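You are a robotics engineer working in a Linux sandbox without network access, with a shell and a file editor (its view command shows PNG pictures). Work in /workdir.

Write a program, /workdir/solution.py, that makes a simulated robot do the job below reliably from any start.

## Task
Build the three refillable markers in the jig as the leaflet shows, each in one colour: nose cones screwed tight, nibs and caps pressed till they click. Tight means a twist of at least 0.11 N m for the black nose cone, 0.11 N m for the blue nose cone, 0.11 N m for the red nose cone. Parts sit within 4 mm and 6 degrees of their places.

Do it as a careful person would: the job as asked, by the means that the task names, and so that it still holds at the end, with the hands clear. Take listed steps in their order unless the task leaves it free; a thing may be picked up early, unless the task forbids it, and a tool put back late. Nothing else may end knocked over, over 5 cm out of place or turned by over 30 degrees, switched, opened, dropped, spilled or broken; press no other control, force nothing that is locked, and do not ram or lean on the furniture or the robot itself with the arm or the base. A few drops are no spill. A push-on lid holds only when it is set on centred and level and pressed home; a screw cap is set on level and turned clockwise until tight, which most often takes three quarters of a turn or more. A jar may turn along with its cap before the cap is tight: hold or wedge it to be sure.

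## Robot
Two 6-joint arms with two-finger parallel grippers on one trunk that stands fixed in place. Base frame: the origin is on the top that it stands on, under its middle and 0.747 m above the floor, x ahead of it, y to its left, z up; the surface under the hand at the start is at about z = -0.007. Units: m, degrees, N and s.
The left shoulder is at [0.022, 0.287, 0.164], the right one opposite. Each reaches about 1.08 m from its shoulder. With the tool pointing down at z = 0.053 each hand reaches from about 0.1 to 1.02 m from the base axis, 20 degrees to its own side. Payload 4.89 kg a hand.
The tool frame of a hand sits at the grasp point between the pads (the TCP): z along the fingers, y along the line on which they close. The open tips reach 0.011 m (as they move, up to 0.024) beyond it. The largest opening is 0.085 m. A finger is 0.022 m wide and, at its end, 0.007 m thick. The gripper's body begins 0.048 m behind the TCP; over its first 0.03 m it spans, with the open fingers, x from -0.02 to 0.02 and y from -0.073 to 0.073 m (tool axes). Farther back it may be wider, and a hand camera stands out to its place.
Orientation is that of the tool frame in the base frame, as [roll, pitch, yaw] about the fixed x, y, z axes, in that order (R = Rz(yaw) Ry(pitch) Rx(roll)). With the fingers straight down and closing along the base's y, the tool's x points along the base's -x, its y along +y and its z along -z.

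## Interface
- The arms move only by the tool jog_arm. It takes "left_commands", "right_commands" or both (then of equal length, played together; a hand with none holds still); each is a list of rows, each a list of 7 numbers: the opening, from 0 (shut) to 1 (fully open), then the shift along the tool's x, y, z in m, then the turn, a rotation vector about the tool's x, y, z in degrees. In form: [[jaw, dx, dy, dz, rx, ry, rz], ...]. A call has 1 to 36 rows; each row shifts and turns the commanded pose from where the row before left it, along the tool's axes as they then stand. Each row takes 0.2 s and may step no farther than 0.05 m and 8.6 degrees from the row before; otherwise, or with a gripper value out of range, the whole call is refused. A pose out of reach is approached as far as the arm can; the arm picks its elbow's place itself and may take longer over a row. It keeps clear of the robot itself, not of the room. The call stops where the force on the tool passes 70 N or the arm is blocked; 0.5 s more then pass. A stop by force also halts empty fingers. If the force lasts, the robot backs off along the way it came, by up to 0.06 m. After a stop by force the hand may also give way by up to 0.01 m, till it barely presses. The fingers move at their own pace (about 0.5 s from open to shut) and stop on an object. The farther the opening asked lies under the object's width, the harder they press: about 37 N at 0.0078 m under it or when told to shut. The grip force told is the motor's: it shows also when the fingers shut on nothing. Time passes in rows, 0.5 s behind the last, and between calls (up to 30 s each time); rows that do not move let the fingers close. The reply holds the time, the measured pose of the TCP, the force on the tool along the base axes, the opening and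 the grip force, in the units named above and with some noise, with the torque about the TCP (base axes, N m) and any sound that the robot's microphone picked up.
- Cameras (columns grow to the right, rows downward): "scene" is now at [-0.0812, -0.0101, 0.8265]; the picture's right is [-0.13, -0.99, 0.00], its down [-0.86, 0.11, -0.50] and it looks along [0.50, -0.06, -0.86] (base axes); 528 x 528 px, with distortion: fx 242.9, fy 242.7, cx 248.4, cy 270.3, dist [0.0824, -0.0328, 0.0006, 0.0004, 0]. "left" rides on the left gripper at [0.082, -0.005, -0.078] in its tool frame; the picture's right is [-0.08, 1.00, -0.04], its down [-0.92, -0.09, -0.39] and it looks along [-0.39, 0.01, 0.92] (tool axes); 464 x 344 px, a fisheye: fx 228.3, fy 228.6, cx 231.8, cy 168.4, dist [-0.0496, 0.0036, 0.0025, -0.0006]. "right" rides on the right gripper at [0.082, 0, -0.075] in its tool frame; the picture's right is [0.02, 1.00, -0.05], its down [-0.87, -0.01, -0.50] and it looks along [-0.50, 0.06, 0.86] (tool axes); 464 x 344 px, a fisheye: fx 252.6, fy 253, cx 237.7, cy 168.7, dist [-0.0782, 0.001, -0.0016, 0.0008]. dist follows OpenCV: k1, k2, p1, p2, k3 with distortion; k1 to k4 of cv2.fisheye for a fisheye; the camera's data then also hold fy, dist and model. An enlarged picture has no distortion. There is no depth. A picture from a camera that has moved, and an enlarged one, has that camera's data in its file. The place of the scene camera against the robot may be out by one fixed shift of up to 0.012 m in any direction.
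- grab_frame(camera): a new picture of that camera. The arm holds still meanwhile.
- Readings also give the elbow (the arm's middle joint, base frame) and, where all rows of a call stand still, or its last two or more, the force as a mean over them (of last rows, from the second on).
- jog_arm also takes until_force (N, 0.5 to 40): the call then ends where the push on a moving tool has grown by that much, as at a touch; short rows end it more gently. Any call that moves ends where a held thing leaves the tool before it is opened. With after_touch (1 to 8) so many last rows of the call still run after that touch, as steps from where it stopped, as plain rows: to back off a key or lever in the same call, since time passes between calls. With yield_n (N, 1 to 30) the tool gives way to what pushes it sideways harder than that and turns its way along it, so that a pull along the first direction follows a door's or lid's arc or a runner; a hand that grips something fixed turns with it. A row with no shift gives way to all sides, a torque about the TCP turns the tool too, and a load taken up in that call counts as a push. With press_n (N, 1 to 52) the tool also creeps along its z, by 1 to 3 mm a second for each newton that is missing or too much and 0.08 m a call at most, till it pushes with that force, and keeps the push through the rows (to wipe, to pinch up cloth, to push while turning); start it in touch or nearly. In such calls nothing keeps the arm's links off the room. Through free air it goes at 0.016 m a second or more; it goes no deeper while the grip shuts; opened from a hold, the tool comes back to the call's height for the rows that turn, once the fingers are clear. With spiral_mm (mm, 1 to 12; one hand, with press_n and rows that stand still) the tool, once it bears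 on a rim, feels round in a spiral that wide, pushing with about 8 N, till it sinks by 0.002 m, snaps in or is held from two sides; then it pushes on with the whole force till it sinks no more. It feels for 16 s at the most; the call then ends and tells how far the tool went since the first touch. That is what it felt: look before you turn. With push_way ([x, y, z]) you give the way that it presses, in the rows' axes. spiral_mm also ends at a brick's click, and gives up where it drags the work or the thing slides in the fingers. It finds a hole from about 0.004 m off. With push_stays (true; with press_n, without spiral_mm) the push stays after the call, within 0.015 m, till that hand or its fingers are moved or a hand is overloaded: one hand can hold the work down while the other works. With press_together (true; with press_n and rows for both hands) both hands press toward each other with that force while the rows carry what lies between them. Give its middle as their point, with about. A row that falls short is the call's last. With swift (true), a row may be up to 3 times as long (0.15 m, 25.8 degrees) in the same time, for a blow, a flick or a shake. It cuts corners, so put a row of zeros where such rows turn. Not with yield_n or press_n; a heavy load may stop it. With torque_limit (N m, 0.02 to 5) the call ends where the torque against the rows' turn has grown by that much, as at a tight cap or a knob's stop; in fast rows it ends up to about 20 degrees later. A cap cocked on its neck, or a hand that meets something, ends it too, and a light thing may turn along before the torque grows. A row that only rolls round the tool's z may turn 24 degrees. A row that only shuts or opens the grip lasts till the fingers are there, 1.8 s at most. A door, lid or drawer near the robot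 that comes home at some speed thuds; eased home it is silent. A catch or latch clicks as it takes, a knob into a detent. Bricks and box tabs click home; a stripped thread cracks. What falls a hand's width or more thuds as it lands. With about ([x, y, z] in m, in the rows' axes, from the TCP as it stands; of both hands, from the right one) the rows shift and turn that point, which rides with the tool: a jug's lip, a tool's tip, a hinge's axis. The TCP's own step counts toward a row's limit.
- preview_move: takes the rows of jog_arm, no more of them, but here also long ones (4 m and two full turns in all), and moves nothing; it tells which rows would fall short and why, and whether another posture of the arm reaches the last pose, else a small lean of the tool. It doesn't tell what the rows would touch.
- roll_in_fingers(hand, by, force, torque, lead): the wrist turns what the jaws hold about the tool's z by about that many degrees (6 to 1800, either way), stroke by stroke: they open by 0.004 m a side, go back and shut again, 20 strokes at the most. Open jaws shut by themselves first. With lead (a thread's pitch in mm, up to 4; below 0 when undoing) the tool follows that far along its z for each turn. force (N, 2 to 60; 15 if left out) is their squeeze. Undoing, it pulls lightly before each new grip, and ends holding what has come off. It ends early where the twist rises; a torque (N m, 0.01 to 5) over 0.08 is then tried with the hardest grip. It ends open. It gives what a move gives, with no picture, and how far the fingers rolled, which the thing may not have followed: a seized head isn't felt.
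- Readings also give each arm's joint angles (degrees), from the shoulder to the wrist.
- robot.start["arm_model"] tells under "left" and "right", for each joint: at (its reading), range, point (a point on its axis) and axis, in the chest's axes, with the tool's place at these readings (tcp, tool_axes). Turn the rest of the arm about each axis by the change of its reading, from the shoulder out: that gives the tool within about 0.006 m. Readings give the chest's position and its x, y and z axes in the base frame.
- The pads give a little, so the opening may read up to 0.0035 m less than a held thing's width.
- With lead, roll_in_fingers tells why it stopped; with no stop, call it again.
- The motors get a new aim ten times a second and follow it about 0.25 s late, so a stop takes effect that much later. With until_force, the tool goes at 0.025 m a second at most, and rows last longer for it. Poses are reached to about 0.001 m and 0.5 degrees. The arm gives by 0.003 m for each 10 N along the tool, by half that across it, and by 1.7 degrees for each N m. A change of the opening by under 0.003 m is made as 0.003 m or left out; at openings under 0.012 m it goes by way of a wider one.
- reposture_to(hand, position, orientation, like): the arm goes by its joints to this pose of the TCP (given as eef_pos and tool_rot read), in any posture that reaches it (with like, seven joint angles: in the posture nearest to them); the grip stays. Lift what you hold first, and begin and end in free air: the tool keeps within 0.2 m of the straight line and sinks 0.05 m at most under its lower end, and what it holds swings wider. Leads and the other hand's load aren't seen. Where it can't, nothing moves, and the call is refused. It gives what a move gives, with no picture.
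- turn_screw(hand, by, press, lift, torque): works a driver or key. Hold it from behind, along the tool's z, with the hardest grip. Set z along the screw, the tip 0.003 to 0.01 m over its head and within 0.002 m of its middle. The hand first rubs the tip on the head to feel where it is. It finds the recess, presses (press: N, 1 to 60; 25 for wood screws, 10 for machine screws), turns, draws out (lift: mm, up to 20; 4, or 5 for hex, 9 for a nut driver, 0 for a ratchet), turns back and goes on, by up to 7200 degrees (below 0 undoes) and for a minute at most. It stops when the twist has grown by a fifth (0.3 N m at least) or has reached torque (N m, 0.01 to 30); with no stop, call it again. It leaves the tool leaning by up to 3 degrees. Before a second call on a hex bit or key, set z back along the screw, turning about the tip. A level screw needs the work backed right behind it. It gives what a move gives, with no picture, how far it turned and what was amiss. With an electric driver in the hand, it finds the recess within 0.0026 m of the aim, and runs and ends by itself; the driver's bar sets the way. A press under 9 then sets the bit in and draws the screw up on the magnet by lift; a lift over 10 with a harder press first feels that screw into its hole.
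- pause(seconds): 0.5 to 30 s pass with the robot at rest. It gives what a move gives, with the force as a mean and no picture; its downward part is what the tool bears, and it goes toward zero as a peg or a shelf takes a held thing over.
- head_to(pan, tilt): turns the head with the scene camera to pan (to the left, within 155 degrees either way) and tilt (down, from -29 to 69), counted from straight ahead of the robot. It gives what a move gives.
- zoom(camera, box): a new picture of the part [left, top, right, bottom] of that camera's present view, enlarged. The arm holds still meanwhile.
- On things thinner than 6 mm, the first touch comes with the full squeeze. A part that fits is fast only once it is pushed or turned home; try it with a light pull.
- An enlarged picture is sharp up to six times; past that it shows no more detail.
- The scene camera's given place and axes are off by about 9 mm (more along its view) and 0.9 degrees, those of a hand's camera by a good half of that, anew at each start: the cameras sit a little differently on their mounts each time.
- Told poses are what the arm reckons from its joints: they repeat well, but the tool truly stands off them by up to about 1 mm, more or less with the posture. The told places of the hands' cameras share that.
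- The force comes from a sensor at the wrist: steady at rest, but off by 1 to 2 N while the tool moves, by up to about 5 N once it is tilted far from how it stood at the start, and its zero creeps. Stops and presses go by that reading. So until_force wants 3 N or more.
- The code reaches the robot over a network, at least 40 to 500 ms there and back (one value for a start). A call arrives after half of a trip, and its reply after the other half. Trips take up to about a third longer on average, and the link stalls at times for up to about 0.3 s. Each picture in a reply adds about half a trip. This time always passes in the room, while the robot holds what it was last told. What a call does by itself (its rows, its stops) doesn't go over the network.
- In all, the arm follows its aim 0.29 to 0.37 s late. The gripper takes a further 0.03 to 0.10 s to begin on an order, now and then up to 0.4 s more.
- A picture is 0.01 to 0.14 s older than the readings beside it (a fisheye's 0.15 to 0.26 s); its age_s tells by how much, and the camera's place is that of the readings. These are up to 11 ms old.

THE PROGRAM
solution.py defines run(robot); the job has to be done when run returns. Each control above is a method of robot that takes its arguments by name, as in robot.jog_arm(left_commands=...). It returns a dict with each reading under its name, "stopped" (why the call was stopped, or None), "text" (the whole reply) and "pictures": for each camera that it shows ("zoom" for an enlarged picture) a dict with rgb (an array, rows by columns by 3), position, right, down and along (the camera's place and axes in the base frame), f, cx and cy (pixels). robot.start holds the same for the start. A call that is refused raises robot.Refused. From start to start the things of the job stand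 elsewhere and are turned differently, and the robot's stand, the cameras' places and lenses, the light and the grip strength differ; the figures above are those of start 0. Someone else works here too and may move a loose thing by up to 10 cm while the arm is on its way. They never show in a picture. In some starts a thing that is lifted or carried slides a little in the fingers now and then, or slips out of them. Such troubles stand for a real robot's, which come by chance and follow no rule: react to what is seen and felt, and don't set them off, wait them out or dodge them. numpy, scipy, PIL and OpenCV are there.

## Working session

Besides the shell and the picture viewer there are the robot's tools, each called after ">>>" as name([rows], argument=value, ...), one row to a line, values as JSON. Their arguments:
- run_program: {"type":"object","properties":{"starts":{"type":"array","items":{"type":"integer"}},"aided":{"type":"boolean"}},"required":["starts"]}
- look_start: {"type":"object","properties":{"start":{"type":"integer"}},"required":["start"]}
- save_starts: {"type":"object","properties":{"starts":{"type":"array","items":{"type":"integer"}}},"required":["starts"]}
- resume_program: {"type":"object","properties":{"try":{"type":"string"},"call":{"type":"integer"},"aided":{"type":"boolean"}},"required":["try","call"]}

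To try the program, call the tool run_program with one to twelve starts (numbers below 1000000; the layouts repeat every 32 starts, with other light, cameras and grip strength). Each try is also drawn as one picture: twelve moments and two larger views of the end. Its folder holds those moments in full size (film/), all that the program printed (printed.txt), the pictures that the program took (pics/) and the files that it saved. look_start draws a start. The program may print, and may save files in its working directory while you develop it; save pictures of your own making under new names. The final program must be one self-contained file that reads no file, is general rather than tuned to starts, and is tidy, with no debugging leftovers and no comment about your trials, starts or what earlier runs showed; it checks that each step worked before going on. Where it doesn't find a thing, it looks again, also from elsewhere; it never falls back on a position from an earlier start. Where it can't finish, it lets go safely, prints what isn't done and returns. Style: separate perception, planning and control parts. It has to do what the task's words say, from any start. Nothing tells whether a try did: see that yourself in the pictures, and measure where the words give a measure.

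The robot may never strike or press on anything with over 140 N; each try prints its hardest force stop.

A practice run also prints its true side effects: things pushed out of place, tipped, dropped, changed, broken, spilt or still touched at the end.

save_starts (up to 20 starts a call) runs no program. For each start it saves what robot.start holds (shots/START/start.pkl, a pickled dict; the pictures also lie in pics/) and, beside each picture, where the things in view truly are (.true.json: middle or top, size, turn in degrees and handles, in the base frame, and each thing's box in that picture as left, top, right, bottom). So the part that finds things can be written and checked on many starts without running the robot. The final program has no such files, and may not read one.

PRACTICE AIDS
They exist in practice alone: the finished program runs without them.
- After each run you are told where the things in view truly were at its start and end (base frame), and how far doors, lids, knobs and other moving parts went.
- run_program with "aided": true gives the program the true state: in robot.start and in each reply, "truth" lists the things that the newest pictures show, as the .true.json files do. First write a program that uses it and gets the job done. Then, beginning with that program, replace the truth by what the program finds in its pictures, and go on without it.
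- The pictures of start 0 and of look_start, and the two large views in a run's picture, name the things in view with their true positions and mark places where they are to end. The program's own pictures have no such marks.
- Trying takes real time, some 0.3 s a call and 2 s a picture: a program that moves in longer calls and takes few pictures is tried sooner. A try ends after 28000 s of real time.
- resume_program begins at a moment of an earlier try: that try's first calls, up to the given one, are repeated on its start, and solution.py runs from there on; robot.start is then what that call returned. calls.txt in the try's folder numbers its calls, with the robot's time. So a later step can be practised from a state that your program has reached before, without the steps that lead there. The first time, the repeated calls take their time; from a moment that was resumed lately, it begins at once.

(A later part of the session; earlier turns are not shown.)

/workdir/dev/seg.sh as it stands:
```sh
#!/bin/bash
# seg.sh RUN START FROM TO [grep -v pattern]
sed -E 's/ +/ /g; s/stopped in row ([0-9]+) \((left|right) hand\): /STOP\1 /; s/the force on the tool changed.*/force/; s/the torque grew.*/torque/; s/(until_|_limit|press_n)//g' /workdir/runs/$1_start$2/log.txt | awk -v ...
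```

```bash
cd /workdir && grep -E "> add|fit_held|let_go <" /tmp/w19/log.txt | sed -E 's/ +/ /g' | cut -c1-190 | grep -E "barrel|cone" | head -30
```

```text
 84.6 #44 > add barrel red
 130.0 #60 fit_held [0.96 <red barrel [ 0.3583 -0.0433 0.104 ] ax[-0. -0.12 0.99] err[0.1 1.1 2.5] tilt7>] was err[-0.1 -2.1 3.6] tilt7
 145.2 #66 < let_go <red barrel [ 0.3178 -0.0818 0.0591] ax[-0. -0. 1.] err[-40.4 -37.4 -42.4] tilt7> cpu0.0
 154.7 #70 > add barrel blue
 180.5 #83 fit_held [0.5813 <blue barrel [0.2681 0.0013 0.1053] ax[ 0. -0. 1.] err[ 2. -0.4 -1.6] tilt2>] was err[ 2.1 -0.3 -1.7] tilt2
 197.1 #89 < let_go <blue barrel [ 0.3027 -0.0047 0.0518] ax[ 0. -0. 1.] err[ 36.7 -6.5 -55.2] tilt2> cpu0.0
 207.6 #93 > add barrel black
 262.7 #109 fit_held [0.9802 <black barrel [0.2234 0.0835 0.1051] ax[-0. -0. 1.] err[0. 0. 0.3] tilt0>] was err[ 0.1 -0. 0.2] tilt0
 278.3 #115 < let_go <black barrel [0.2874 0.0723 0.0571] ax[0. 0. 1.] err[ 64.1 -11.2 -47.8] tilt0> cpu0.0
 480.5 #204 > add cone red
 518.9 #219 fit_held [0.7993 <red cone [ 0.3591 -0.1152 0.1535] ax[ 0. -0. 1.] err[0. 0. 0.1] tilt0>] was err[ 0.1 -0. 0. ] tilt0
 531.1 #225 < let_go <red cone [ 0.3175 -0.0816 0.1225] ax[ 0. -0. 1.] err[-41.6 33.5 -30.9] tilt0> cpu0.0
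 614.8 #261 > add cone blue
 654.3 #275 < let_go <blue cone [0.148 0.0446 0.0134] ax[ 0.5 -0.87 0. ] err[67.1 0.2 7.6] tilt90> cpu0.0
 680.2 #288 fit_held [0.9431 <blue cone [ 0.2529 -0.0654 0.1525] ax[0. 0. 1.] err[0. 0. 0.2] tilt1>] was err[2.2 0.9 1.1] tilt1
 692.8 #294 < let_go <blue cone [ 0.3026 -0.005 0.1226] ax[ 0. -0. 1.] err[ 49.8 60.5 -29.7] tilt1> cpu0.0
 772.9 #330 > add cone black
 808.4 #344 fit_held [0.9759 <black cone [0.3114 0.1447 0.1734] ax[-0. -0. 1.] err[-0. 0. -0.] tilt0>] was err[-0. -0. 0.] tilt0
 821.0 #350 < let_go <black cone [0.2873 0.0721 0.1225] ax[0. 0. 1.] err[-24.1 -72.6 -50.9] tilt0> cpu0.0
```

>>> run_program(starts=[1,10,19,27,12,14,15,16,17,18,20,21], aided=true)

```text
start 1: the program ran to its end; ended at 1562 s after 699 calls; force stops 0; side effects: none; picture: runs/032_start1/film.png
truly, at the start (base frame, m): black barrel middle [0.261, 0.273, 0.019], turned 94.0 degrees; black ink cartridge middle [0.404, 0.345, 0.054], turned -145.0 degrees; blue barrel middle [0.257, 0.335, 0.019], turned -86.0 degrees; blue ink cartridge middle [0.412, 0.221, 0.054], turned -109.0 degrees; red barrel middle [0.265, 0.211, 0.019], turned -86.0 degrees; red ink cartridge middle [0.408, 0.283, 0.054], turned 118.0 degrees; black nose cone middle [0.498, -0.31, 0.013], turned -109.0 degrees; black felt nib middle [0.278, -0.34, -0.004], turned 167.0 degrees; black broad cap middle [0.405, -0.11, 0.013], turned 123.0 degrees; blue nose cone middle [0.287, 0.107, 0.013], turned -173.0 degrees; blue felt nib middle [0.425, 0.121, 0.004], turned -69.0 degrees; blue broad cap middle [0.438, -0.334, 0.004], turned 99.0 degrees; red nose cone middle [0.47, -0.036, 0.013], turned 2.0 degrees; red felt nib middle [0.503, -0.249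, 0.004], turned 44.0 degrees; red broad cap middle [0.334, -0.266, 0.013], turned 72.0 degrees; refillable marker leaflet middle [0.616, 0.269, 0.123], turned -86.0 degrees
truly, at the end (base frame, m): black barrel middle [0.378, 0.114, 0.054], turned -88.0 degrees; black ink cartridge middle [0.378, 0.114, 0.063], turned 156.0 degrees; blue barrel middle [0.383, 0.038, 0.054], turned 126.0 degrees; blue ink cartridge middle [0.383, 0.038, 0.063], turned -159.0 degrees; red barrel middle [0.388, -0.038, 0.054], turned 115.0 degrees; red ink cartridge middle [0.388, -0.038, 0.063], turned 48.0 degrees; black nose cone middle [0.378, 0.114, 0.112], turned 147.0 degrees; black felt nib middle [0.378, 0.114, 0.134], turned -33.0 degrees; black broad cap middle [0.378, 0.114, 0.138], turned -147.0 degrees; blue nose cone middle [0.383, 0.038, 0.112], turned 39.0 degrees; blue felt nib middle [0.383, 0.038, 0.134], turned -23.0 degrees; blue broad cap middle [0.383, 0.038, 0.138], turned -26.0 degrees; red nose cone middle [0.388, -0.038, 0.112], turned -38.0 degrees; red felt nib middle [0.388, -0.038, 0.134], turned 1.0 degrees; red broad cap middle [0.388, -0.038, 0.138], turned -72.0 degrees
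1561 All three markers are built.

start 10: the program ran to its end; ended at 1678 s after 760 calls; force stops 0; side effects: none; picture: runs/032_start10/film.png
truly, at the start (base frame, m): black barrel middle [0.272, 0.104, 0.024], turned 84.0 degrees; black ink cartridge middle [0.436, 0.217, 0.061], turned 49.0 degrees; blue barrel middle [0.284, 0.232, 0.024], turned -96.0 degrees; blue ink cartridge middle [0.424, 0.089, 0.061], turned 137.0 degrees; red barrel middle [0.278, 0.168, 0.024], turned -96.0 degrees; red ink cartridge middle [0.43, 0.153, 0.061], turned -133.0 degrees; black nose cone middle [0.262, -0.166, 0.019], turned 115.0 degrees; black felt nib middle [0.177, -0.45, 0.009], turned 3.0 degrees; black broad cap middle [0.269, -0.285, 0.018], turned 1.0 degrees; blue nose cone middle [0.462, -0.104, 0.019], turned 162.0 degrees; blue felt nib middle [0.464, -0.416, 0.009], turned -7.0 degrees; blue broad cap middle [0.323, -0.444, 0.018], turned -178.0 degrees; red nose cone middle [0.41, -0.365, 0.019], turned 28.0 degrees; red felt nib middle [0.432, -0.164, 0.009], turned 5.0 degrees; red broad cap middle [0.167, -0.314, 0.018], turned 87.0 degrees; refillable marker leaflet middle [0.635, 0.081, 0.128], turned -96.0 degrees
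truly, at the end (base frame, m): black barrel middle [0.371, -0.014, 0.061], turned -122.0 degrees; black ink cartridge middle [0.372, -0.015, 0.07], turned 1.0 degrees; blue barrel middle [0.364, -0.093, 0.061], turned 109.0 degrees; blue ink cartridge middle [0.364, -0.093, 0.07], turned 94.0 degrees; red barrel middle [0.356, -0.171, 0.061], turned -148.0 degrees; red ink cartridge middle [0.355, -0.171, 0.07], turned 175.0 degrees; black nose cone middle [0.371, -0.014, 0.12], turned -117.0 degrees; black felt nib middle [0.178, -0.45, 0.009], turned -93.0 degrees; black broad cap middle [0.27, -0.282, 0.018], turned 89.0 degrees; blue nose cone middle [0.364, -0.093, 0.12], turned -148.0 degrees; blue felt nib middle [0.364, -0.093, 0.143], turned -98.0 degrees; blue broad cap middle [0.364, -0.093, 0.148], turned -37.0 degrees; red nose cone middle [0.356, -0.171, 0.12], turned 159.0 degrees; red felt nib middle [0.356, -0.171, 0.143], turned 3.0 degrees; red broad cap middle [0.356, -0.171, 0.148], turned -4.0 degrees
700 blue cone: the blue cone is no longer where it was
1282 black nib: the black nib is no longer where it was
1304 black nib: the fingers met something on their way down
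1374 black nib: the fingers met something on their way down
1395 black nib: the right hand did not get to its place
1428 black nib: the fingers met something on their way down
1497 black nib: the fingers met something on their way down
1505 black nib: the fingers cannot get at it
1678 Not done: black nib, black cap

start 19: the program ran to its end; ended at 1562 s after 690 calls; force stops 0; side effects: none; picture: runs/032_start19/film.png
truly, at the start (base frame, m): black barrel middle [0.148, 0.219, 0.02], turned 101.0 degrees; black ink cartridge middle [0.309, 0.186, 0.057], turned 36.0 degrees; blue barrel middle [0.166, 0.159, 0.02], turned 101.0 degrees; blue ink cartridge middle [0.284, 0.311, 0.057], turned 49.0 degrees; red barrel middle [0.135, 0.282, 0.02], turned 101.0 degrees; red ink cartridge middle [0.297, 0.249, 0.057], turned 60.0 degrees; black nose cone middle [0.221, -0.461, 0.006], turned 82.0 degrees; black felt nib middle [0.445, -0.1, 0.005], turned 97.0 degrees; black broad cap middle [0.424, -0.201, 0.014], turned -163.0 degrees; blue nose cone middle [0.081, 0.044, 0.006], turned -139.0 degrees; blue felt nib middle [0.44, -0.066, 0.005], turned -130.0 degrees; blue broad cap middle [0.238, -0.169, 0.014], turned 113.0 degrees; red nose cone middle [0.253, -0.255, 0.015], turned -113.0 degrees; red felt nib middle [0.332, -0.141, 0.005], turned 155.0 degrees; red broad cap middle [0.443, -0.355, 0.014], turned -170.0 degrees; refillable marker leaflet middle [0.514, 0.244, 0.124], turned -79.0 degrees
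truly, at the end (base frame, m): black barrel middle [0.288, 0.073, 0.057], turned 55.0 degrees; black ink cartridge middle [0.288, 0.072, 0.066], turned 5.0 degrees; blue barrel middle [0.303, -0.004, 0.057], turned 54.0 degrees; blue ink cartridge middle [0.303, -0.005, 0.066], turned -24.0 degrees; red barrel middle [0.318, -0.081, 0.057], turned 180.0 degrees; red ink cartridge middle [0.319, -0.081, 0.066], turned 10.0 degrees; black nose cone middle [0.288, 0.073, 0.116], turned -5.0 degrees; black felt nib middle [0.288, 0.073, 0.139], turned -123.0 degrees; black broad cap middle [0.288, 0.073, 0.143], turned 55.0 degrees; blue nose cone middle [0.303, -0.004, 0.116], turned -14.0 degrees; blue felt nib middle [0.303, -0.004, 0.139], turned -22.0 degrees; blue broad cap middle [0.303, -0.004, 0.143], turned -177.0 degrees; red nose cone middle [0.318, -0.081, 0.116], turned 13.0 degrees; red felt nib middle [0.318, -0.081, 0.139], turned -6.0 degrees; red broad cap middle [0.318, -0.081, 0.143], turned 16.0 degrees
1562 All three markers are built.

start 27: the program ran to its end; ended at 1684 s after 681 calls; force stops 0; side effects: none; picture: runs/032_start27/film.png
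truly, at the start (base frame, m): black barrel middle [0.222, 0.199, 0.019], turned -90.0 degrees; black ink cartridge middle [0.373, 0.323, 0.055], turned -161.0 degrees; blue barrel middle [0.223, 0.324, 0.019], turned 90.0 degrees; blue ink cartridge middle [0.372, 0.26, 0.055], turned 138.0 degrees; red barrel middle [0.223, 0.262, 0.019], turned -90.0 degrees; red ink cartridge middle [0.372, 0.198, 0.055], turned -138.0 degrees; black nose cone middle [0.245, -0.024, 0.014], turned -80.0 degrees; black felt nib middle [0.356, 0.161, 0.004], turned -37.0 degrees; black broad cap middle [0.264, -0.446, 0.005], turned -75.0 degrees; blue nose cone middle [0.24, 0.038, 0.014], turned 51.0 degrees; blue felt nib middle [0.134, -0.169, -0.005], turned 142.0 degrees; blue broad cap middle [0.255, -0.118, 0.013], turned 73.0 degrees; red nose cone middle [0.383, -0.243, 0.014], turned -127.0 degrees; red felt nib middle [0.249, -0.299, 0.004], turned -42.0 degrees; red broad cap middle [0.451, -0.057, 0.013], turned 55.0 degrees; refillable marker leaflet middle [0.573, 0.225, 0.123], turned -90.0 degrees
truly, at the end (base frame, m): black barrel middle [0.329, 0.092, 0.055], turned -126.0 degrees; black ink cartridge middle [0.329, 0.091, 0.064], turned 136.0 degrees; blue barrel middle [0.329, 0.015, 0.055], turned 114.0 degrees; blue ink cartridge middle [0.329, 0.014, 0.064], turned 83.0 degrees; red barrel middle [0.328, -0.062, 0.055], turned 118.0 degrees; red ink cartridge middle [0.328, -0.063, 0.064], turned 169.0 degrees; black nose cone middle [0.329, 0.092, 0.113], turned -148.0 degrees; black felt nib middle [0.329, 0.092, 0.136], turned 75.0 degrees; black broad cap middle [0.329, 0.092, 0.14], turned -23.0 degrees; blue nose cone middle [0.329, 0.015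, 0.113], turned 126.0 degrees; blue felt nib middle [0.329, 0.015, 0.136], turned 62.0 degrees; blue broad cap middle [0.329, 0.015, 0.14], turned -34.0 degrees; red nose cone middle [0.328, -0.062, 0.113], turned 113.0 degrees; red felt nib middle [0.328, -0.062, 0.136], turned 3.0 degrees; red broad cap middle [0.328, -0.062, 0.14], turned -35.0 degrees
1684 All three markers are built.

start 12: the program ran to its end; ended at 1955 s after 777 calls; force stops 0; side effects: none; picture: runs/032_start12/film.png
truly, at the start (base frame, m): black barrel middle [0.261, 0.315, 0.018], turned 88.0 degrees; black ink cartridge middle [0.408, 0.369, 0.053], turned -117.0 degrees; blue barrel middle [0.258, 0.254, 0.018], turned 88.0 degrees; blue ink cartridge middle [0.403, 0.248, 0.053], turned 90.0 degrees; red barrel middle [0.263, 0.375, 0.018], turned 88.0 degrees; red ink cartridge middle [0.406, 0.308, 0.053], turned -156.0 degrees; black nose cone middle [0.467, -0.194, 0.013], turned 153.0 degrees; black felt nib middle [0.224, -0.208, 0.004], turned 91.0 degrees; black broad cap middle [0.479, 0.083, 0.012], turned 101.0 degrees; blue nose cone middle [0.273, 0.114, 0.013], turned 41.0 degrees; blue felt nib middle [0.459, -0.118, 0.004], turned 3.0 degrees; blue broad cap middle [0.435, -0.027, 0.012], turned 18.0 degrees; red nose cone middle [0.203, -0.31, 0.004], turned -25.0 degrees; red felt nib middle [0.399, -0.113, 0.004], turned 24.0 degrees; red broad cap middle [0.599, -0.112, 0.004], turned -18.0 degrees; refillable marker leaflet middle [0.618, 0.26, 0.123], turned -92.0 degrees
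truly, at the end (base frame, m): black barrel middle [0.359, 0.147, 0.053], turned -102.0 degrees; black ink cartridge middle [0.36, 0.147, 0.062], turned -177.0 degrees; blue barrel middle [0.356, 0.072, 0.053], turned 95.0 degrees; blue ink cartridge middle [0.355, 0.072, 0.062], turned 39.0 degrees; red barrel middle [0.352, -0.003, 0.053], turned 16.0 degrees; red ink cartridge middle [0.353, -0.003, 0.062], turned 145.0 degrees; black nose cone middle [0.359, 0.147, 0.11], turned -127.0 degrees; black felt nib middle [0.359, 0.147, 0.131], turned -31.0 degrees; black broad cap middle [0.359, 0.147, 0.135], turned 117.0 degrees; blue nose cone middle [0.356, 0.072, 0.11], turned 120.0 degrees; blue felt nib middle [0.356, 0.072, 0.131], turned 37.0 degrees; blue broad cap middle [0.356, 0.072, 0.136], turned -32.0 degrees; red nose cone middle [0.352, -0.003, 0.11], turned 130.0 degrees; red felt nib middle [0.352, -0.003, 0.131], turned 172.0 degrees; red broad cap middle [0.352, -0.003, 0.135], turned 145.0 degrees
1954 All three markers are built.

start 14: the program ran to its end; ended at 1776 s after 737 calls; force stops 0; side effects: none; picture: runs/032_start14/film.png
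truly, at the start (base frame, m): black barrel middle [0.241, 0.095, 0.021], turned 97.0 degrees; black ink cartridge middle [0.373, 0.237, 0.056], turned 43.0 degrees; blue barrel middle [0.225, 0.218, 0.021], turned -83.0 degrees; blue ink cartridge middle [0.381, 0.176, 0.056], turned 54.0 degrees; red barrel middle [0.233, 0.157, 0.021], turned -83.0 degrees; red ink cartridge middle [0.389, 0.114, 0.056], turned 171.0 degrees; black nose cone middle [0.414, -0.415, 0.015], turned 105.0 degrees; black felt nib middle [0.407, -0.258, 0.006], turned -86.0 degrees; black broad cap middle [0.506, -0.162, 0.014], turned 35.0 degrees; blue nose cone middle [0.453, -0.157, 0.015], turned 39.0 degrees; blue felt nib middle [0.322, -0.382, 0.006], turned 14.0 degrees; blue broad cap middle [0.431, -0.344, 0.014], turned 47.0 degrees; red nose cone middle [0.267, 0.027, 0.015], turned -54.0 degrees; red felt nib middle [0.34, -0.429, 0.006], turned 21.0 degrees; red broad cap middle [0.471, -0.11, 0.014], turned 152.0 degrees; refillable marker leaflet middle [0.589, 0.186, 0.125], turned -82.0 degrees
truly, at the end (base frame, m): black barrel middle [0.362, 0.004, 0.056], turned -116.0 degrees; black ink cartridge middle [0.362, 0.004, 0.065], turned 0.0 degrees; blue barrel middle [0.371, -0.072, 0.056], turned 124.0 degrees; blue ink cartridge middle [0.372, -0.072, 0.065], turned 10.0 degrees; red barrel middle [0.381, -0.148, 0.056], turned -138.0 degrees; red ink cartridge middle [0.382, -0.148, 0.065], turned 130.0 degrees; black nose cone middle [0.362, 0.004, 0.114], turned 22.0 degrees; black felt nib middle [0.362, 0.004, 0.136], turned -26.0 degrees; black broad cap middle [0.362, 0.004, 0.141], turned 4.0 degrees; blue nose cone middle [0.371, -0.072, 0.114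], turned -107.0 degrees; blue felt nib middle [0.371, -0.072, 0.136], turned -12.0 degrees; blue broad cap middle [0.371, -0.072, 0.141], turned 3.0 degrees; red nose cone middle [0.381, -0.148, 0.114], turned 149.0 degrees; red felt nib middle [0.381, -0.148, 0.136], turned -13.0 degrees; red broad cap middle [0.381, -0.148, 0.141], turned 113.0 degrees
1349 black nib: stopped in row 27 (right hand): the arm was blocked; the commanded pose is now the measured one
1441 red cap: the red cap is no longer where it was
1776 All three markers are built.

start 15: the program ran to its end; ended at 1998 s after 870 calls; force stops 0; side effects: none; picture: runs/032_start15/film.png
truly, at the start (base frame, m): black barrel middle [0.177, 0.268, 0.019], turned -81.0 degrees; black ink cartridge middle [0.326, 0.227, 0.055], turned 1.0 degrees; blue barrel middle [0.189, 0.144, 0.019], turned 99.0 degrees; blue ink cartridge middle [0.335, 0.166, 0.055], turned -17.0 degrees; red barrel middle [0.179, 0.205, 0.019], turned -81.0 degrees; red ink cartridge middle [0.317, 0.289, 0.055], turned -47.0 degrees; black nose cone middle [0.438, -0.212, 0.013], turned -83.0 degrees; black felt nib middle [0.457, 0.036, -0.005], turned -8.0 degrees; black broad cap middle [0.411, -0.143, 0.013], turned -124.0 degrees; blue nose cone middle [0.27, -0.29, 0.013], turned 50.0 degrees; blue felt nib middle [0.44, -0.346, 0.004], turned -22.0 degrees; blue broad cap middle [0.44, -0.091, 0.013], turned -93.0 degrees; red nose cone middle [0.254, -0.16, 0.013], turned 176.0 degrees; red felt nib middle [0.244, -0.239, 0.004], turned 159.0 degrees; red broad cap middle [0.389, -0.266, 0.013], turned 162.0 degrees; refillable marker leaflet middle [0.543, 0.215, 0.123], turned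 -81.0 degrees
truly, at the end (base frame, m): black barrel middle [0.311, 0.057, 0.055], turned -131.0 degrees; black ink cartridge middle [0.311, 0.058, 0.063], turned -49.0 degrees; blue barrel middle [0.323, -0.019, 0.055], turned 149.0 degrees; blue ink cartridge middle [0.323, -0.019, 0.063], turned -48.0 degrees; red barrel middle [0.334, -0.095, 0.055], turned 124.0 degrees; red ink cartridge middle [0.334, -0.096, 0.063], turned -110.0 degrees; black nose cone middle [0.311, 0.057, 0.113], turned -8.0 degrees; black felt nib middle [0.311, 0.057, 0.135], turned -78.0 degrees; black broad cap middle [0.311, 0.057, 0.139], turned 53.0 degrees; blue nose cone middle [0.323, -0.019, 0.113], turned -76.0 degrees; blue felt nib middle [0.323, -0.019, 0.135], turned -17.0 degrees; blue broad cap middle [0.323, -0.019, 0.139], turned -11.0 degrees; red nose cone middle [0.334, -0.095, 0.113], turned -75.0 degrees; red felt nib middle [0.334, -0.095, 0.135], turned 20.0 degrees; red broad cap middle [0.334, -0.095, 0.139], turned -14.0 degrees
244 black barrel: the fingers did not get it
274 black barrel: the fingers met something on their way down
382 black barrel: the fingers did not get it
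707 red cone: the red cone is no longer where it was
1562 black nib: the fingers cannot get at it
1570 black nib: the fingers cannot get at it
1998 All three markers are built.

start 16: the program ran to its end; ended at 1667 s after 784 calls; force stops 0; side effects: none; picture: runs/032_start16/film.png
truly, at the start (base frame, m): black barrel middle [0.296, 0.077, 0.023], turned 82.0 degrees; black ink cartridge middle [0.449, 0.056, 0.06], turned -43.0 degrees; blue barrel middle [0.314, 0.205, 0.023], turned -99.0 degrees; blue ink cartridge middle [0.458, 0.12, 0.06], turned 56.0 degrees; red barrel middle [0.305, 0.141, 0.023], turned 82.0 degrees; red ink cartridge middle [0.467, 0.185, 0.06], turned -51.0 degrees; black nose cone middle [0.277, -0.437, 0.017], turned -7.0 degrees; black felt nib middle [0.342, 0.019, 0.008], turned 175.0 degrees; black broad cap middle [0.48, -0.161, 0.017], turned 111.0 degrees; blue nose cone middle [0.468, -0.394, 0.017], turned -115.0 degrees; blue felt nib middle [0.31, -0.164, 0.008], turned -54.0 degrees; blue broad cap middle [0.474, -0.268, 0.017], turned 86.0 degrees; red nose cone middle [0.278, -0.372, 0.017], turned -107.0 degrees; red felt nib middle [0.278, -0.286, 0.008], turned 129.0 degrees; red broad cap middle [0.194, -0.382, 0.017], turned 12.0 degrees; refillable marker leaflet middle [0.659, 0.039, 0.126], turned -98.0 degrees
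truly, at the end (base frame, m): black barrel middle [0.392, -0.045, 0.06], turned -105.0 degrees; black ink cartridge middle [0.392, -0.045, 0.069], turned -51.0 degrees; blue barrel middle [0.382, -0.124, 0.06], turned 116.0 degrees; blue ink cartridge middle [0.382, -0.124, 0.069], turned 23.0 degrees; red barrel middle [0.371, -0.203, 0.06], turned 142.0 degrees; red ink cartridge middle [0.372, -0.203, 0.069], turned -105.0 degrees; black nose cone middle [0.392, -0.045, 0.12], turned -3.0 degrees; black felt nib middle [0.392, -0.045, 0.143], turned 37.0 degrees; black broad cap middle [0.392, -0.045, 0.148], turned 34.0 degrees; blue nose cone middle [0.382, -0.124, 0.12], turned -68.0 degrees; blue felt nib middle [0.382, -0.124, 0.143], turned -16.0 degrees; blue broad cap middle [0.382, -0.124, 0.148], turned -8.0 degrees; red nose cone middle [0.371, -0.203, 0.12], turned 94.0 degrees; red felt nib middle [0.371, -0.203, 0.143], turned -20.0 degrees; red broad cap middle [0.371, -0.203, 0.148], turned 6.0 degrees
524 red cone: the red cone is no longer where it was
1667 All three markers are built.

start 17: the program ran to its end; ended at 1407 s after 683 calls; force stops 0; side effects: none; picture: runs/032_start17/film.png
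truly, at the start (base frame, m): black barrel middle [0.286, 0.205, 0.027], turned -98.0 degrees; black ink cartridge middle [0.435, 0.183, 0.063], turned -168.0 degrees; blue barrel middle [0.295, 0.267, 0.027], turned -98.0 degrees; blue ink cartridge middle [0.453, 0.308, 0.063], turned -13.0 degrees; red barrel middle [0.304, 0.329, 0.027], turned 82.0 degrees; red ink cartridge middle [0.444, 0.245, 0.063], turned 168.0 degrees; black nose cone middle [0.28, 0.0, 0.021], turned 59.0 degrees; black felt nib middle [0.251, -0.225, 0.012], turned 32.0 degrees; black broad cap middle [0.344, -0.213, 0.02], turned 61.0 degrees; blue nose cone middle [0.419, -0.353, 0.021], turned 134.0 degrees; blue felt nib middle [0.414, -0.284, 0.012], turned -169.0 degrees; blue broad cap middle [0.206, -0.268, 0.02], turned 101.0 degrees; red nose cone middle [0.333, -0.423, 0.012], turned 65.0 degrees; red felt nib middle [0.171, -0.186, 0.012], turned 95.0 degrees; red broad cap middle [0.326, -0.338, 0.02], turned -177.0 degrees; refillable marker leaflet middle [0.648, 0.166, 0.131], turned -98.0 degrees
truly, at the end (base frame, m): black barrel middle [0.378, 0.084, 0.063], turned -121.0 degrees; black ink cartridge middle [0.378, 0.083, 0.072], turned 160.0 degrees; blue barrel middle [0.367, 0.007, 0.063], turned 108.0 degrees; blue ink cartridge middle [0.368, 0.007, 0.072], turned -72.0 degrees; red barrel middle [0.356, -0.069, 0.063], turned 118.0 degrees; red ink cartridge middle [0.356, -0.07, 0.072], turned 109.0 degrees; black nose cone middle [0.378, 0.084, 0.121], turned -13.0 degrees; black broad cap middle [0.378, 0.084, 0.148], turned 12.0 degrees; blue nose cone middle [0.367, 0.007, 0.121], turned -147.0 degrees; blue felt nib middle [0.367, 0.007, 0.144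], turned -103.0 degrees; blue broad cap middle [0.367, 0.007, 0.148], turned -2.0 degrees; red nose cone middle [0.356, -0.069, 0.121], turned 149.0 degrees; red broad cap middle [0.356, -0.069, 0.148], turned -44.0 degrees
1070 blue nib: the blue nib is no longer where it was
1407 All three markers are built.

start 18: the program ran to its end; ended at 1545 s after 694 calls; force stops 0; side effects: none; picture: runs/032_start18/film.png
truly, at the start (base frame, m): black barrel middle [0.315, 0.313, 0.024], turned 82.0 degrees; black ink cartridge middle [0.45, 0.234, 0.058], turned 166.0 degrees; blue barrel middle [0.307, 0.253, 0.024], turned -98.0 degrees; blue ink cartridge middle [0.458, 0.294, 0.058], turned 32.0 degrees; red barrel middle [0.299, 0.193, 0.024], turned -99.0 degrees; red ink cartridge middle [0.442, 0.174, 0.058], turned 28.0 degrees; black nose cone middle [0.494, -0.234, 0.01], turned -50.0 degrees; black felt nib middle [0.294, -0.065, 0.009], turned -20.0 degrees; black broad cap middle [0.503, -0.088, 0.014], turned -43.0 degrees; blue nose cone middle [0.281, -0.305, 0.018], turned -27.0 degrees; blue felt nib middle [0.274, -0.248, 0.009], turned -69.0 degrees; blue broad cap middle [0.278, -0.099, 0.018], turned 104.0 degrees; red nose cone middle [0.284, -0.01, 0.018], turned 118.0 degrees; red felt nib middle [0.412, -0.227, 0.009], turned 3.0 degrees; red broad cap middle [0.377, -0.296, 0.018], turned 8.0 degrees; refillable marker leaflet middle [0.65, 0.15, 0.129], turned -100.0 degrees
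truly, at the end (base frame, m): black barrel middle [0.388, 0.078, 0.058], turned 57.0 degrees; black ink cartridge middle [0.388, 0.077, 0.067], turned 123.0 degrees; blue barrel middle [0.378, 0.004, 0.058], turned 111.0 degrees; blue ink cartridge middle [0.378, 0.003, 0.067], turned -25.0 degrees; red barrel middle [0.368, -0.071, 0.058], turned 123.0 degrees; red ink cartridge middle [0.369, -0.07, 0.067], turned -7.0 degrees; black nose cone middle [0.388, 0.078, 0.115], turned -159.0 degrees; black felt nib middle [0.388, 0.078, 0.136], turned 65.0 degrees; black broad cap middle [0.388, 0.078, 0.14], turned 19.0 degrees; blue nose cone middle [0.378, 0.004, 0.115], turned 75.0 degrees; blue broad cap middle [0.378, 0.004, 0.14], turned 77.0 degrees; red nose cone middle [0.368, -0.071, 0.115], turned 136.0 degrees; red felt nib middle [0.368, -0.071, 0.136], turned -4.0 degrees; red broad cap middle [0.368, -0.071, 0.14], turned -33.0 degrees
302 black barrel: no free way for the right arm
1544 All three markers are built.

start 20: the program ran to its end; ended at 1798 s after 725 calls; force stops 0; side effects: none; picture: runs/032_start20/film.png
truly, at the start (base frame, m): black barrel middle [0.285, 0.216, 0.019], turned 92.0 degrees; black ink cartridge middle [0.439, 0.156, 0.056], turned -15.0 degrees; blue barrel middle [0.283, 0.28, 0.019], turned -90.0 degrees; blue ink cartridge middle [0.437, 0.22, 0.056], turned 170.0 degrees; red barrel middle [0.286, 0.152, 0.019], turned -88.0 degrees; red ink cartridge middle [0.435, 0.284, 0.056], turned -46.0 degrees; black nose cone middle [0.604, -0.265, 0.005], turned 140.0 degrees; black felt nib middle [0.479, 0.032, 0.004], turned 138.0 degrees; black broad cap middle [0.333, -0.259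, 0.013], turned 67.0 degrees; blue nose cone middle [0.519, -0.101, 0.014], turned -59.0 degrees; blue felt nib middle [0.474, -0.401, 0.004], turned -157.0 degrees; blue broad cap middle [0.317, -0.128, 0.013], turned 134.0 degrees; red nose cone middle [0.285, -0.309, 0.014], turned -29.0 degrees; red felt nib middle [0.568, -0.185, -0.005], turned 164.0 degrees; red broad cap middle [0.447, -0.245, 0.013], turned 158.0 degrees; refillable marker leaflet middle [0.648, 0.194, 0.123], turned -89.0 degrees
truly, at the end (base frame, m): black barrel middle [0.399, 0.047, 0.056], turned -97.0 degrees; black ink cartridge middle [0.4, 0.048, 0.065], turned -47.0 degrees; blue barrel middle [0.401, -0.031, 0.056], turned 126.0 degrees; blue ink cartridge middle [0.402, -0.031, 0.065], turned 132.0 degrees; red barrel middle [0.404, -0.11, 0.056], turned -141.0 degrees; red ink cartridge middle [0.403, -0.11, 0.065], turned -97.0 degrees; black nose cone middle [0.399, 0.047, 0.115], turned 37.0 degrees; black felt nib middle [0.399, 0.047, 0.138], turned 76.0 degrees; black broad cap middle [0.399, 0.047, 0.142], turned -174.0 degrees; blue nose cone middle [0.401, -0.031, 0.115], turned -139.0 degrees; blue felt nib middle [0.401, -0.031, 0.138], turned -2.0 degrees; blue broad cap middle [0.401, -0.031, 0.142], turned -22.0 degrees; red nose cone middle [0.403, -0.11, 0.115], turned -176.0 degrees; red felt nib middle [0.403, -0.11, 0.138], turned -13.0 degrees; red broad cap middle [0.403, -0.11, 0.142], turned 22.0 degrees
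1394 black nib: stopped in row 12 (left hand): the held thing left the tool; the commanded pose is now the measured
1798 All three markers are built.

start 21: the program ran to its end; ended at 1681 s after 726 calls; force stops 0; side effects: none; picture: runs/032_start21/film.png
truly, at the start (base frame, m): black barrel middle [0.292, 0.204, 0.021], turned 84.0 degrees; black ink cartridge middle [0.436, 0.187, 0.057], turned 85.0 degrees; blue barrel middle [0.294, 0.267, 0.021], turned 83.0 degrees; blue ink cartridge middle [0.451, 0.312, 0.057], turned -121.0 degrees; red barrel middle [0.312, 0.329, 0.021], turned 84.0 degrees; red ink cartridge middle [0.444, 0.249, 0.057], turned 8.0 degrees; black nose cone middle [0.274, -0.297, 0.015], turned -73.0 degrees; black felt nib middle [0.157, -0.287, 0.006], turned 76.0 degrees; black broad cap middle [0.441, -0.251, 0.015], turned 129.0 degrees; blue nose cone middle [0.432, -0.014, 0.015], turned 130.0 degrees; blue felt nib middle [0.179, -0.252, 0.006], turned 96.0 degrees; blue broad cap middle [0.273, -0.071, 0.015], turned 48.0 degrees; red nose cone middle [0.287, 0.038, 0.015], turned -128.0 degrees; red felt nib middle [0.409, -0.208, 0.006], turned 157.0 degrees; red broad cap middle [0.44, -0.142, 0.015], turned 32.0 degrees; refillable marker leaflet middle [0.643, 0.185, 0.125], turned -95.0 degrees
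truly, at the end (base frame, m): black barrel middle [0.382, 0.085, 0.057], turned 55.0 degrees; black ink cartridge middle [0.382, 0.086, 0.066], turned 70.0 degrees; blue barrel middle [0.372, 0.008, 0.057], turned 124.0 degrees; blue ink cartridge middle [0.373, 0.008, 0.066], turned 178.0 degrees; red barrel middle [0.363, -0.069, 0.057], turned 120.0 degrees; red ink cartridge middle [0.363, -0.07, 0.066], turned -55.0 degrees; black nose cone middle [0.382, 0.085, 0.116], turned 156.0 degrees; black broad cap middle [0.382, 0.085, 0.143], turned 33.0 degrees; blue nose cone middle [0.372, 0.008, 0.116], turned 37.0 degrees; blue broad cap middle [0.372, 0.008, 0.143], turned -9.0 degrees; red nose cone middle [0.363, -0.069, 0.116], turned 9.0 degrees; red felt nib middle [0.363, -0.069, 0.138], turned -21.0 degrees; red broad cap middle [0.363, -0.069, 0.143], turned -6.0 degrees
1681 All three markers are built.
```

```bash
cd /workdir; grep -n "PRINT" runs/032_start{10,14,15,18}/log.txt | cut -c1-150; n=$(grep -m1 "add nib black" runs/032_start10/log.txt | awk '{print substr($2,2)}'); W=210 dev/seg.sh 032 10 $n $((n+50)) "pic |> inspect|< inspect|look_over"
```

```text
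runs/032_start10/log.txt:539: 700.2 #320  PRINT blue cone: the blue cone is no longer where it was
runs/032_start10/log.txt:930:1282.2 #590  PRINT black nib: the black nib is no longer where it was
runs/032_start10/log.txt:955:1304.0 #602  PRINT black nib: the fingers met something on their way down
runs/032_start10/log.txt:1013:1373.6 #630  PRINT black nib: the fingers met something on their way down
runs/032_start10/log.txt:1029:1394.6 #637  PRINT black nib: the right hand did not get to its place
runs/032_start10/log.txt:1054:1427.8 #649  PRINT black nib: the fingers met something on their way down
runs/032_start10/log.txt:1112:1496.9 #677  PRINT black nib: the fingers met something on their way down
runs/032_start10/log.txt:1126:1504.6 #682  PRINT black nib: the fingers cannot get at it
runs/032_start10/log.txt:1272:1678.3 #760  PRINT Not done: black nib, black cap
runs/032_start14/log.txt:896:1349.0 #568  PRINT black nib: stopped in row 27 (right hand): the arm was blocked; the commanded pose is now the measured
runs/032_start14/log.txt:972:1440.8 #604  PRINT red cap: the red cap is no longer where it was
runs/032_start14/log.txt:1203:1775.9 #737  PRINT All three markers are built.
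runs/032_start15/log.txt:185: 243.7 #105  PRINT black barrel: the fingers did not get it
runs/032_start15/log.txt:207: 274.2 #114  PRINT black barrel: the fingers met something on their way down
runs/032_start15/log.txt:268: 382.2 #143  PRINT black barrel: the fingers did not get it
runs/032_start15/log.txt:525: 706.9 #287  PRINT red cone: the red cone is no longer where it was
runs/032_start15/log.txt:1079:1561.9 #684  PRINT black nib: the fingers cannot get at it
runs/032_start15/log.txt:1092:1570.0 #688  PRINT black nib: the fingers cannot get at it
runs/032_start15/log.txt:1415:1997.7 #870  PRINT All three markers are built.
runs/032_start18/log.txt:233: 302.4 #129  PRINT black barrel: no free way for the right arm
runs/032_start18/log.txt:1165:1544.5 #694  PRINT All three markers are built.
 #583 fit_outlines .75 n66 [-.8 -.1 . ] <blue nib [ .3636 -.0927 .1437] ax[.01 .01 1. ] err[-.4 .3 .7] tilt0>
 #583 < see_marker True
 #583 > add nib black
 #584 jog r 29 [.2449 -.3913 .1533] 129.1 F [.7 -.2 -.6] M -.03 w .0853 .0
 #585 locate [.6706 <black nib [ .177 -.4491 .0089] ax[-1. .04 -. ] err[-1. .9 -.1] tilt90>]
 #586 jog r 15 [.2476 -.5107 .162] 163.4 F [-.6 .6 .1] M .0 w .0853 .0
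 #587 locate [.6863 <black nib [ .178 -.4505 .0088] ax[ 1. -.05 . ] err[-. -.5 -.2] tilt90>]
 #587 > reach right <G c5.4 m6.0 w10 MOVE> <black nib [ .178 -.4505 .0088] ax[ 1. -.05 . ] err[-. -.5 -.2] tilt90> [pic108 pic109]
 #588 jog r 2 [.2476 -.5106 .162] 163.4 F [-.8 .7 -.2] M .01 w .0215 .1
 #589 jog r 10 [.1849 -.4522 .0674] 150.3 F [-.1 .0 -.3] M -.01 w .0215 .0
 #589 > confirm right <black nib [ .178 -.4505 .0088] ax[ 1. -.05 . ] err[-. -.5 -.2] tilt90> [pic108 pic109]
 #590 fit_outlines .56 n168 [ .1 .3 -.1] <black nib [ .1781 -.4502 .0085] ax[ 1. -.05 .01] err[ .1 -.2 -.5] tilt90>
 #590 fit_outlines .39 n56 [ . . -.] <black nib [ .1781 -.4501 .0085] ax[ 1. -.05 .01] err[ .1 -.1 -.5] tilt90>
 #590 ! confirm Trouble(the black nib is no longer where it was)
 #590 ! reach Trouble(the black nib is no longer where it was)
 #590 ! add Trouble(the black nib is no longer where it was)
 #590 PRINT black nib: the black nib is no longer where it was
 #590 > add nib black
 #591 jog r 6 [.2226 -.4529 .1122] 141.2 F [-.8 .2 -.4] M -.01 w .0853 .0
 #592 locate [.5347 <black nib [ .1783 -.4505 .0088] ax[ 1. -.04 . ] err[ .3 -.5 -.2] tilt90>]
 #593 jog r 22 [.2265 -.3698 .1615] 117.8 F [1.3 -1.1 -1.2] M -.08 w .0853 .0
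 #594 locate [.6543 <black nib [ .1785 -.4504 .009 ] ax[ 1. -.05 -. ] err[ .5 -.4 -. ] tilt90>]
 #594 > reach right <G c7.1 m6.0 w10 MOVE> <black nib [ .1785 -.4504 .009 ] ax[ 1. -.05 -. ] err[ .5 -.4 -. ] tilt90> [pic111 pic112]
 #595 jog r 2 [.2265 -.3698 .1615] 117.8 F [1.3 -1.2 -1.1] M -.09 w .022 .1
 #596 jog r 15 [.1859 -.4529 .0703] 147.4 F [.0 .0 -.3] M .0 w .022 .0 right hand out of reach approached as far as the arm can: row 13 (row 13: the arm would meet the robots body; short by .004 m a
 #596 > confirm right <black nib [ .1785 -.4504 .009 ] ax[ 1. -.05 -. ] err[ .5 -.4 -. ] tilt90> [pic111 pic112]
 #597 fit_outlines .60 n168 [-.1 .2 .3] <black nib [ .1784 -.4503 .0092] ax[ 1. -.04 -. ] err[ .4 -.3 .2] tilt90>
 #597 fit_outlines .47 n56 [-. . .] <black nib [ .1784 -.4503 .0092] ax[ 1. -.04 -. ] err[ .4 -.3 .2] tilt90>
 #597 < confirm [-.0009 -.0002 .0003]
 #598 jog r 2 [.1859 -.453 .0704] 147.4 F [-.1 .2 -.8] M .0 w .022 .1 right hand out of reach approached as far as the arm can: row 1 (row 1: the arm would meet the robots body; short by .01 m and
 #599 jog r 2 [.1858 -.4529 .0704] 147.4 F [.0 .4 -.2] M .02 w .022 .0 right hand out of reach approached as far as the arm can: row 1 (row 1: the arm would meet the robots body; short by .01 m and
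 #600 jog r 2 [.1858 -.4529 .0704] 147.4 F [.1 .4 -.3] M .03 w .022 .1 right hand out of reach approached as far as the arm can: row 1 (row 1: the arm would meet the robots body; short by .01 m and
 #601 jog r 12 {force: 4} [.1847 -.4529 .0694] 147.3 F [-.2 .3 -.7] M .02 w .022 .0
 #602 jog r 4 [.1847 -.4528 .0704] 147.2 F [-.1 .6 -.8] M .04 w .022 .1 right hand out of reach approached as far as the arm can: row 1 (row 1: the arm would meet the robots body; short by .008 m and
 #602 ! reach Trouble(the fingers met something on their way down)
 #602 ! add Trouble(the fingers met something on their way down)
 #602 PRINT black nib: the fingers met something on their way down
 #602 > survey
 #602 > jig_is_in_place
 #603 jog r 36 [.3194 -.09 .1561] 34.9 F [-.2 -1.0 .0] M .01 w .0853 .0
 #604 < jig_is_in_place True
 #605 jog r 18 [.3742 -.1931 .35] 120.8 F [.2 -1.0 -.6] M .01 w .0853 .1
 #608 jog r 10 [.3452 -.4275 .3497] 60.3 F [-.3 -.2 -.6] M .01 w .0853 .1
 #611 jog r 13 [.3602 -.4702 .4999] -15.6 F [.0 -.3 -.4] M -.01 w .0853 .1
 #612 jog l 32 [.383 .0326 .3581] -55.4 F [-1.1 .1 -.5] M .01 w .0853 .0
 #615 jog l 28 [.4071 .1516 .3582] 110.1 F [-1.1 -.4 -.8] M -.01 w .0853 .1
 #617 best_set
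 #617 best_set
 #617 best_set
 #617 best_set black nib .93 [ .179 -.451 .009] black cap .89 [ .271 -.282 .018]
 #617 best_set blue cap .93 [ .325 -.441 .018]
 #617 best_set red cap .85 [ .17 -.315 .018]
 #617 > add nib black
 #618 jog l 22 [.2422 .7808 .4029] -32.7 F [-1.0 -.2 -.2] M .0 w .0853 .0
 #619 jog r 22 [.2784 -.3688 .1329] 146.6 F [1.2 -.8 -1.3] M -.15 w .0853 .1
 #620 locate [.6388 <black nib [ .1659 -.4591 .0001] ax[-1. .05 . ] err[-12.1 -9.1 -8.9] tilt90>]
 #621 jog r 15 [.2372 -.5205 .1532] 161.0 F [-.6 1.5 -.8] M .04 w .0853 .0
 #622 locate [.6119 <black nib [ .1778 -.4505 .0085] ax[ 1. -.05 .01] err[-.2 -.5 -.5] tilt90>]
 #622 > reach right <G c4.8 m6.0 w10 MOVE> <black nib [ .1778 -.4505 .0085] ax[ 1. -.05 .01] err[-.2 -.5 -.5] tilt90> [pic123 pic124]
 #623 jog r 2 [.2372 -.5205 .1532] 161.0 F [-.8 1.9 -.8] M .05 w .022 .0
 #624 jog r 10 [.1849 -.4526 .0677] 149.4 F [-.9 .1 -.3] M -.01 w .022 .0 right hand out of reach approached as far as the arm can: row 8 (row 8: the arm would meet the robots body; short by .003 m and
 #624 > confirm right <black nib [ .1778 -.4505 .0085] ax[ 1. -.05 .01] err[-.2 -.5 -.5] tilt90> [pic123 pic124]
 #625 fit_outlines .62 n168 [.1 .1 . ] <black nib [ .1779 -.4504 .0085] ax[ 1. -.05 .01] err[-.1 -.4 -.5] tilt90>
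 #625 fit_outlines .38 n56 [-. . .] <black nib [ .1779 -.4504 .0085] ax[ 1. -.05 .01] err[-.1 -.4 -.5] tilt90>
 #625 < confirm [. .0001 .0002]
 #626 jog r 2 [.1849 -.4527 .0677] 149.5 F [-.8 .2 -.1] M .02 w .022 .1 right hand out of reach approached as far as the arm can: row 1 (row 1: the arm would meet the robots body; short by .008 m and
 #627 jog r 2 [.1849 -.4527 .0677] 149.5 F [-.7 .0 -.7] M -.02 w .022 .1 right hand out of reach approached as far as the arm can: row 1 (row 1: the arm would meet the robots body; short by .008 m and
 #628 jog r 2 [.1849 -.4527 .0677] 149.5 F [-.5 .0 -.2] M -.01 w .022 .1 right hand out of reach approached as far as the arm can: row 1 (row 1: the arm would meet the robots body; short by .008 m and
 #629 jog r 12 {force: 4} [.1846 -.4525 .0377] 149.4 F [-.7 .3 -1.0] M .0 w .022 .1
 #630 jog r 4 [.1848 -.4529 .0539] 149.4 F [.0 .9 -1.1] M .05 w .022 .1 right hand out of reach approached as far as the arm can: row 3 (row 3: the arm would meet the robots body; short by .008 m and
 #630 ! reach Trouble(the fingers met something on their way down)
 #630 ! add Trouble(the fingers met something on their way down)
 #630 PRINT black nib: the fingers met something on their way down
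 #630 > add nib black
 #631 jog r 7 [.2026 -.4431 .0718] 141.3 F [.5 -.5 -1.2] M -.08 w .022 .1
 #632 jog r 2 [.2026 -.443 .0718] 141.3 F [.1 -.7 -1.6] M -.1 w .0853 .1
 #633 locate [.5583 <black nib [ .1755 -.4492 .0086] ax[-1. .04 -.01] err[-2.5 .8 -.4] tilt90>]
```

```bash
cd /workdir && n=$(grep -m1 "PRINT black nib" runs/032_start14/log.txt | awk '{print substr($2,2)}'); W=330 dev/seg.sh 032 14 $((n-8)) $((n+8)) "pic |> inspect|< inspect"; grep -E "^ *$n[ :.]" runs/032_start14/calls.txt | cut -c1-600
```

```text
 #560 jog r 12 {force: 4} [.4453 -.2489 .0277] -90.8 F [-.9 -.8 .3] M .01 w .0213 .1
 #560 < reach <G c0.5 m6.0 w10 >
 #560 > lift right <G c0.5 m6.0 w10 > <black nib [ .445 -.2353 .0057] ax[-. -1. -.] err[ . -.3 .7] tilt90>
 #561 jog r 2 [.4453 -.249 .0277] -90.9 F [-1.0 -.8 .6] M .01 w .0084 42.0
 #562 jog r 4 [.4449 -.2481 .0622] -90.7 F [-1.2 -.9 .3] M -.03 w .0084 41.8
 #562 > insert right
 #563 jog r 31 [.3842 -.0393 .2209] 3.0 F [-.2 -3.7 1.3] M -.51 w .0084 41.9 the right wrist leant on something up to 32 N stops so far: 1 STOP27 the arm was blocked; the commanded pose is now the measured one
 #563 ! insert Trouble(STOP27 the arm was blocked; the commanded pose is now the measured one)
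 #563 > take_back right <G c0.5 m6.0 w10 >
 #563 > lay_down right [ .445 -.2493 .0275] .02158
 #564 jog r 27 [.4449 -.2497 .0634] -90.8 F [-1.2 -.5 .2] M .0 w .0084 41.7 stops so far: 1
 #565 jog r 2 [.4449 -.2495 .0621] -90.8 F [-1.4 -.6 .3] M -.01 w .0084 41.7 stops so far: 1
 #566 jog r 18 {force: 4} [.4452 -.2496 .0274] -90.8 F [-.9 -.7 .4] M .01 w .0084 42.2 stops so far: 1 STOP18 force
 #566 > let_go right .02158
 #567 jog r 2 [.4452 -.2496 .0273] -90.8 F [-.9 -.7 .3] M .02 w .0213 .1 stops so far: 1
 #568 jog r 3 [.4447 -.2499 .0478] -90.8 F [-1.8 -.9 .0] M -.04 w .0213 .0 stops so far: 1
 #568 < let_go <black nib [ .4453 -.2359 .0054] ax[-. -1. -.] err[ .3 -.9 .4] tilt90>
 #568 ! add Trouble(STOP27 the arm was blocked; the commanded pose is now the measured one)
 #568 PRINT black nib: STOP27 the arm was blocked; the commanded pose is now the measured one
 #568 > add nib black
 #569 jog r 10 [.4338 -.2542 .0924] -42.2 F [-1.4 -.7 -.2] M .03 w .0851 .0 stops so far: 1
 #570 locate [.7884 <black nib [ .445 -.2362 .0052] ax[-.02 -1. . ] err[-1. -.2 .2] tilt90>]
 #571 jog r 23 [.4383 -.2372 .0939] 110.1 F [-.7 -.9 .1] M .02 w .0851 .1 stops so far: 1
 #572 locate [.6978 <black nib [ .4455 -.2361 .0054] ax[-.01 -1. .01] err[-.5 -.1 .4] tilt90>]
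 #572 > reach right <G c1.2 m6.0 w10 > <black nib [ .4455 -.2361 .0054] ax[-.01 -1. .01] err[-.5 -.1 .4] tilt90> [pic105 pic106]
 #573 jog r 34 [.4457 -.2514 .0627] -93.4 F [-1.6 -.6 .2] M -.02 w .0213 .2 stops so far: 1
 #573 > confirm right <black nib [ .4455 -.2361 .0054] ax[-.01 -1. .01] err[-.5 -.1 .4] tilt90> [pic105 pic106]
 #574 fit_outlines .73 n168 [-.1 .2 .2] <black nib [ .4454 -.2358 .0055] ax[-.01 -1. .01] err[-.6 .2 .5] tilt90>
 #574 fit_outlines .75 n56 [. . .] <black nib [ .4454 -.2358 .0055] ax[-.01 -1. .01] err[-.6 .2 .5] tilt90>
 #574 < confirm [-.0002 .0001 -.0003]
 #575 jog r 2 [.4445 -.2514 .058] -93.4 F [-1.7 -.4 .0] M -.02 w .0213 .1 stops so far: 1
 #576 jog r 2 [.4455 -.2526 .0577] -93.6 F [-1.7 -.6 .2] M -.02 w .0213 .1 stops so far: 1
568 1349.0 s jog_arm
```

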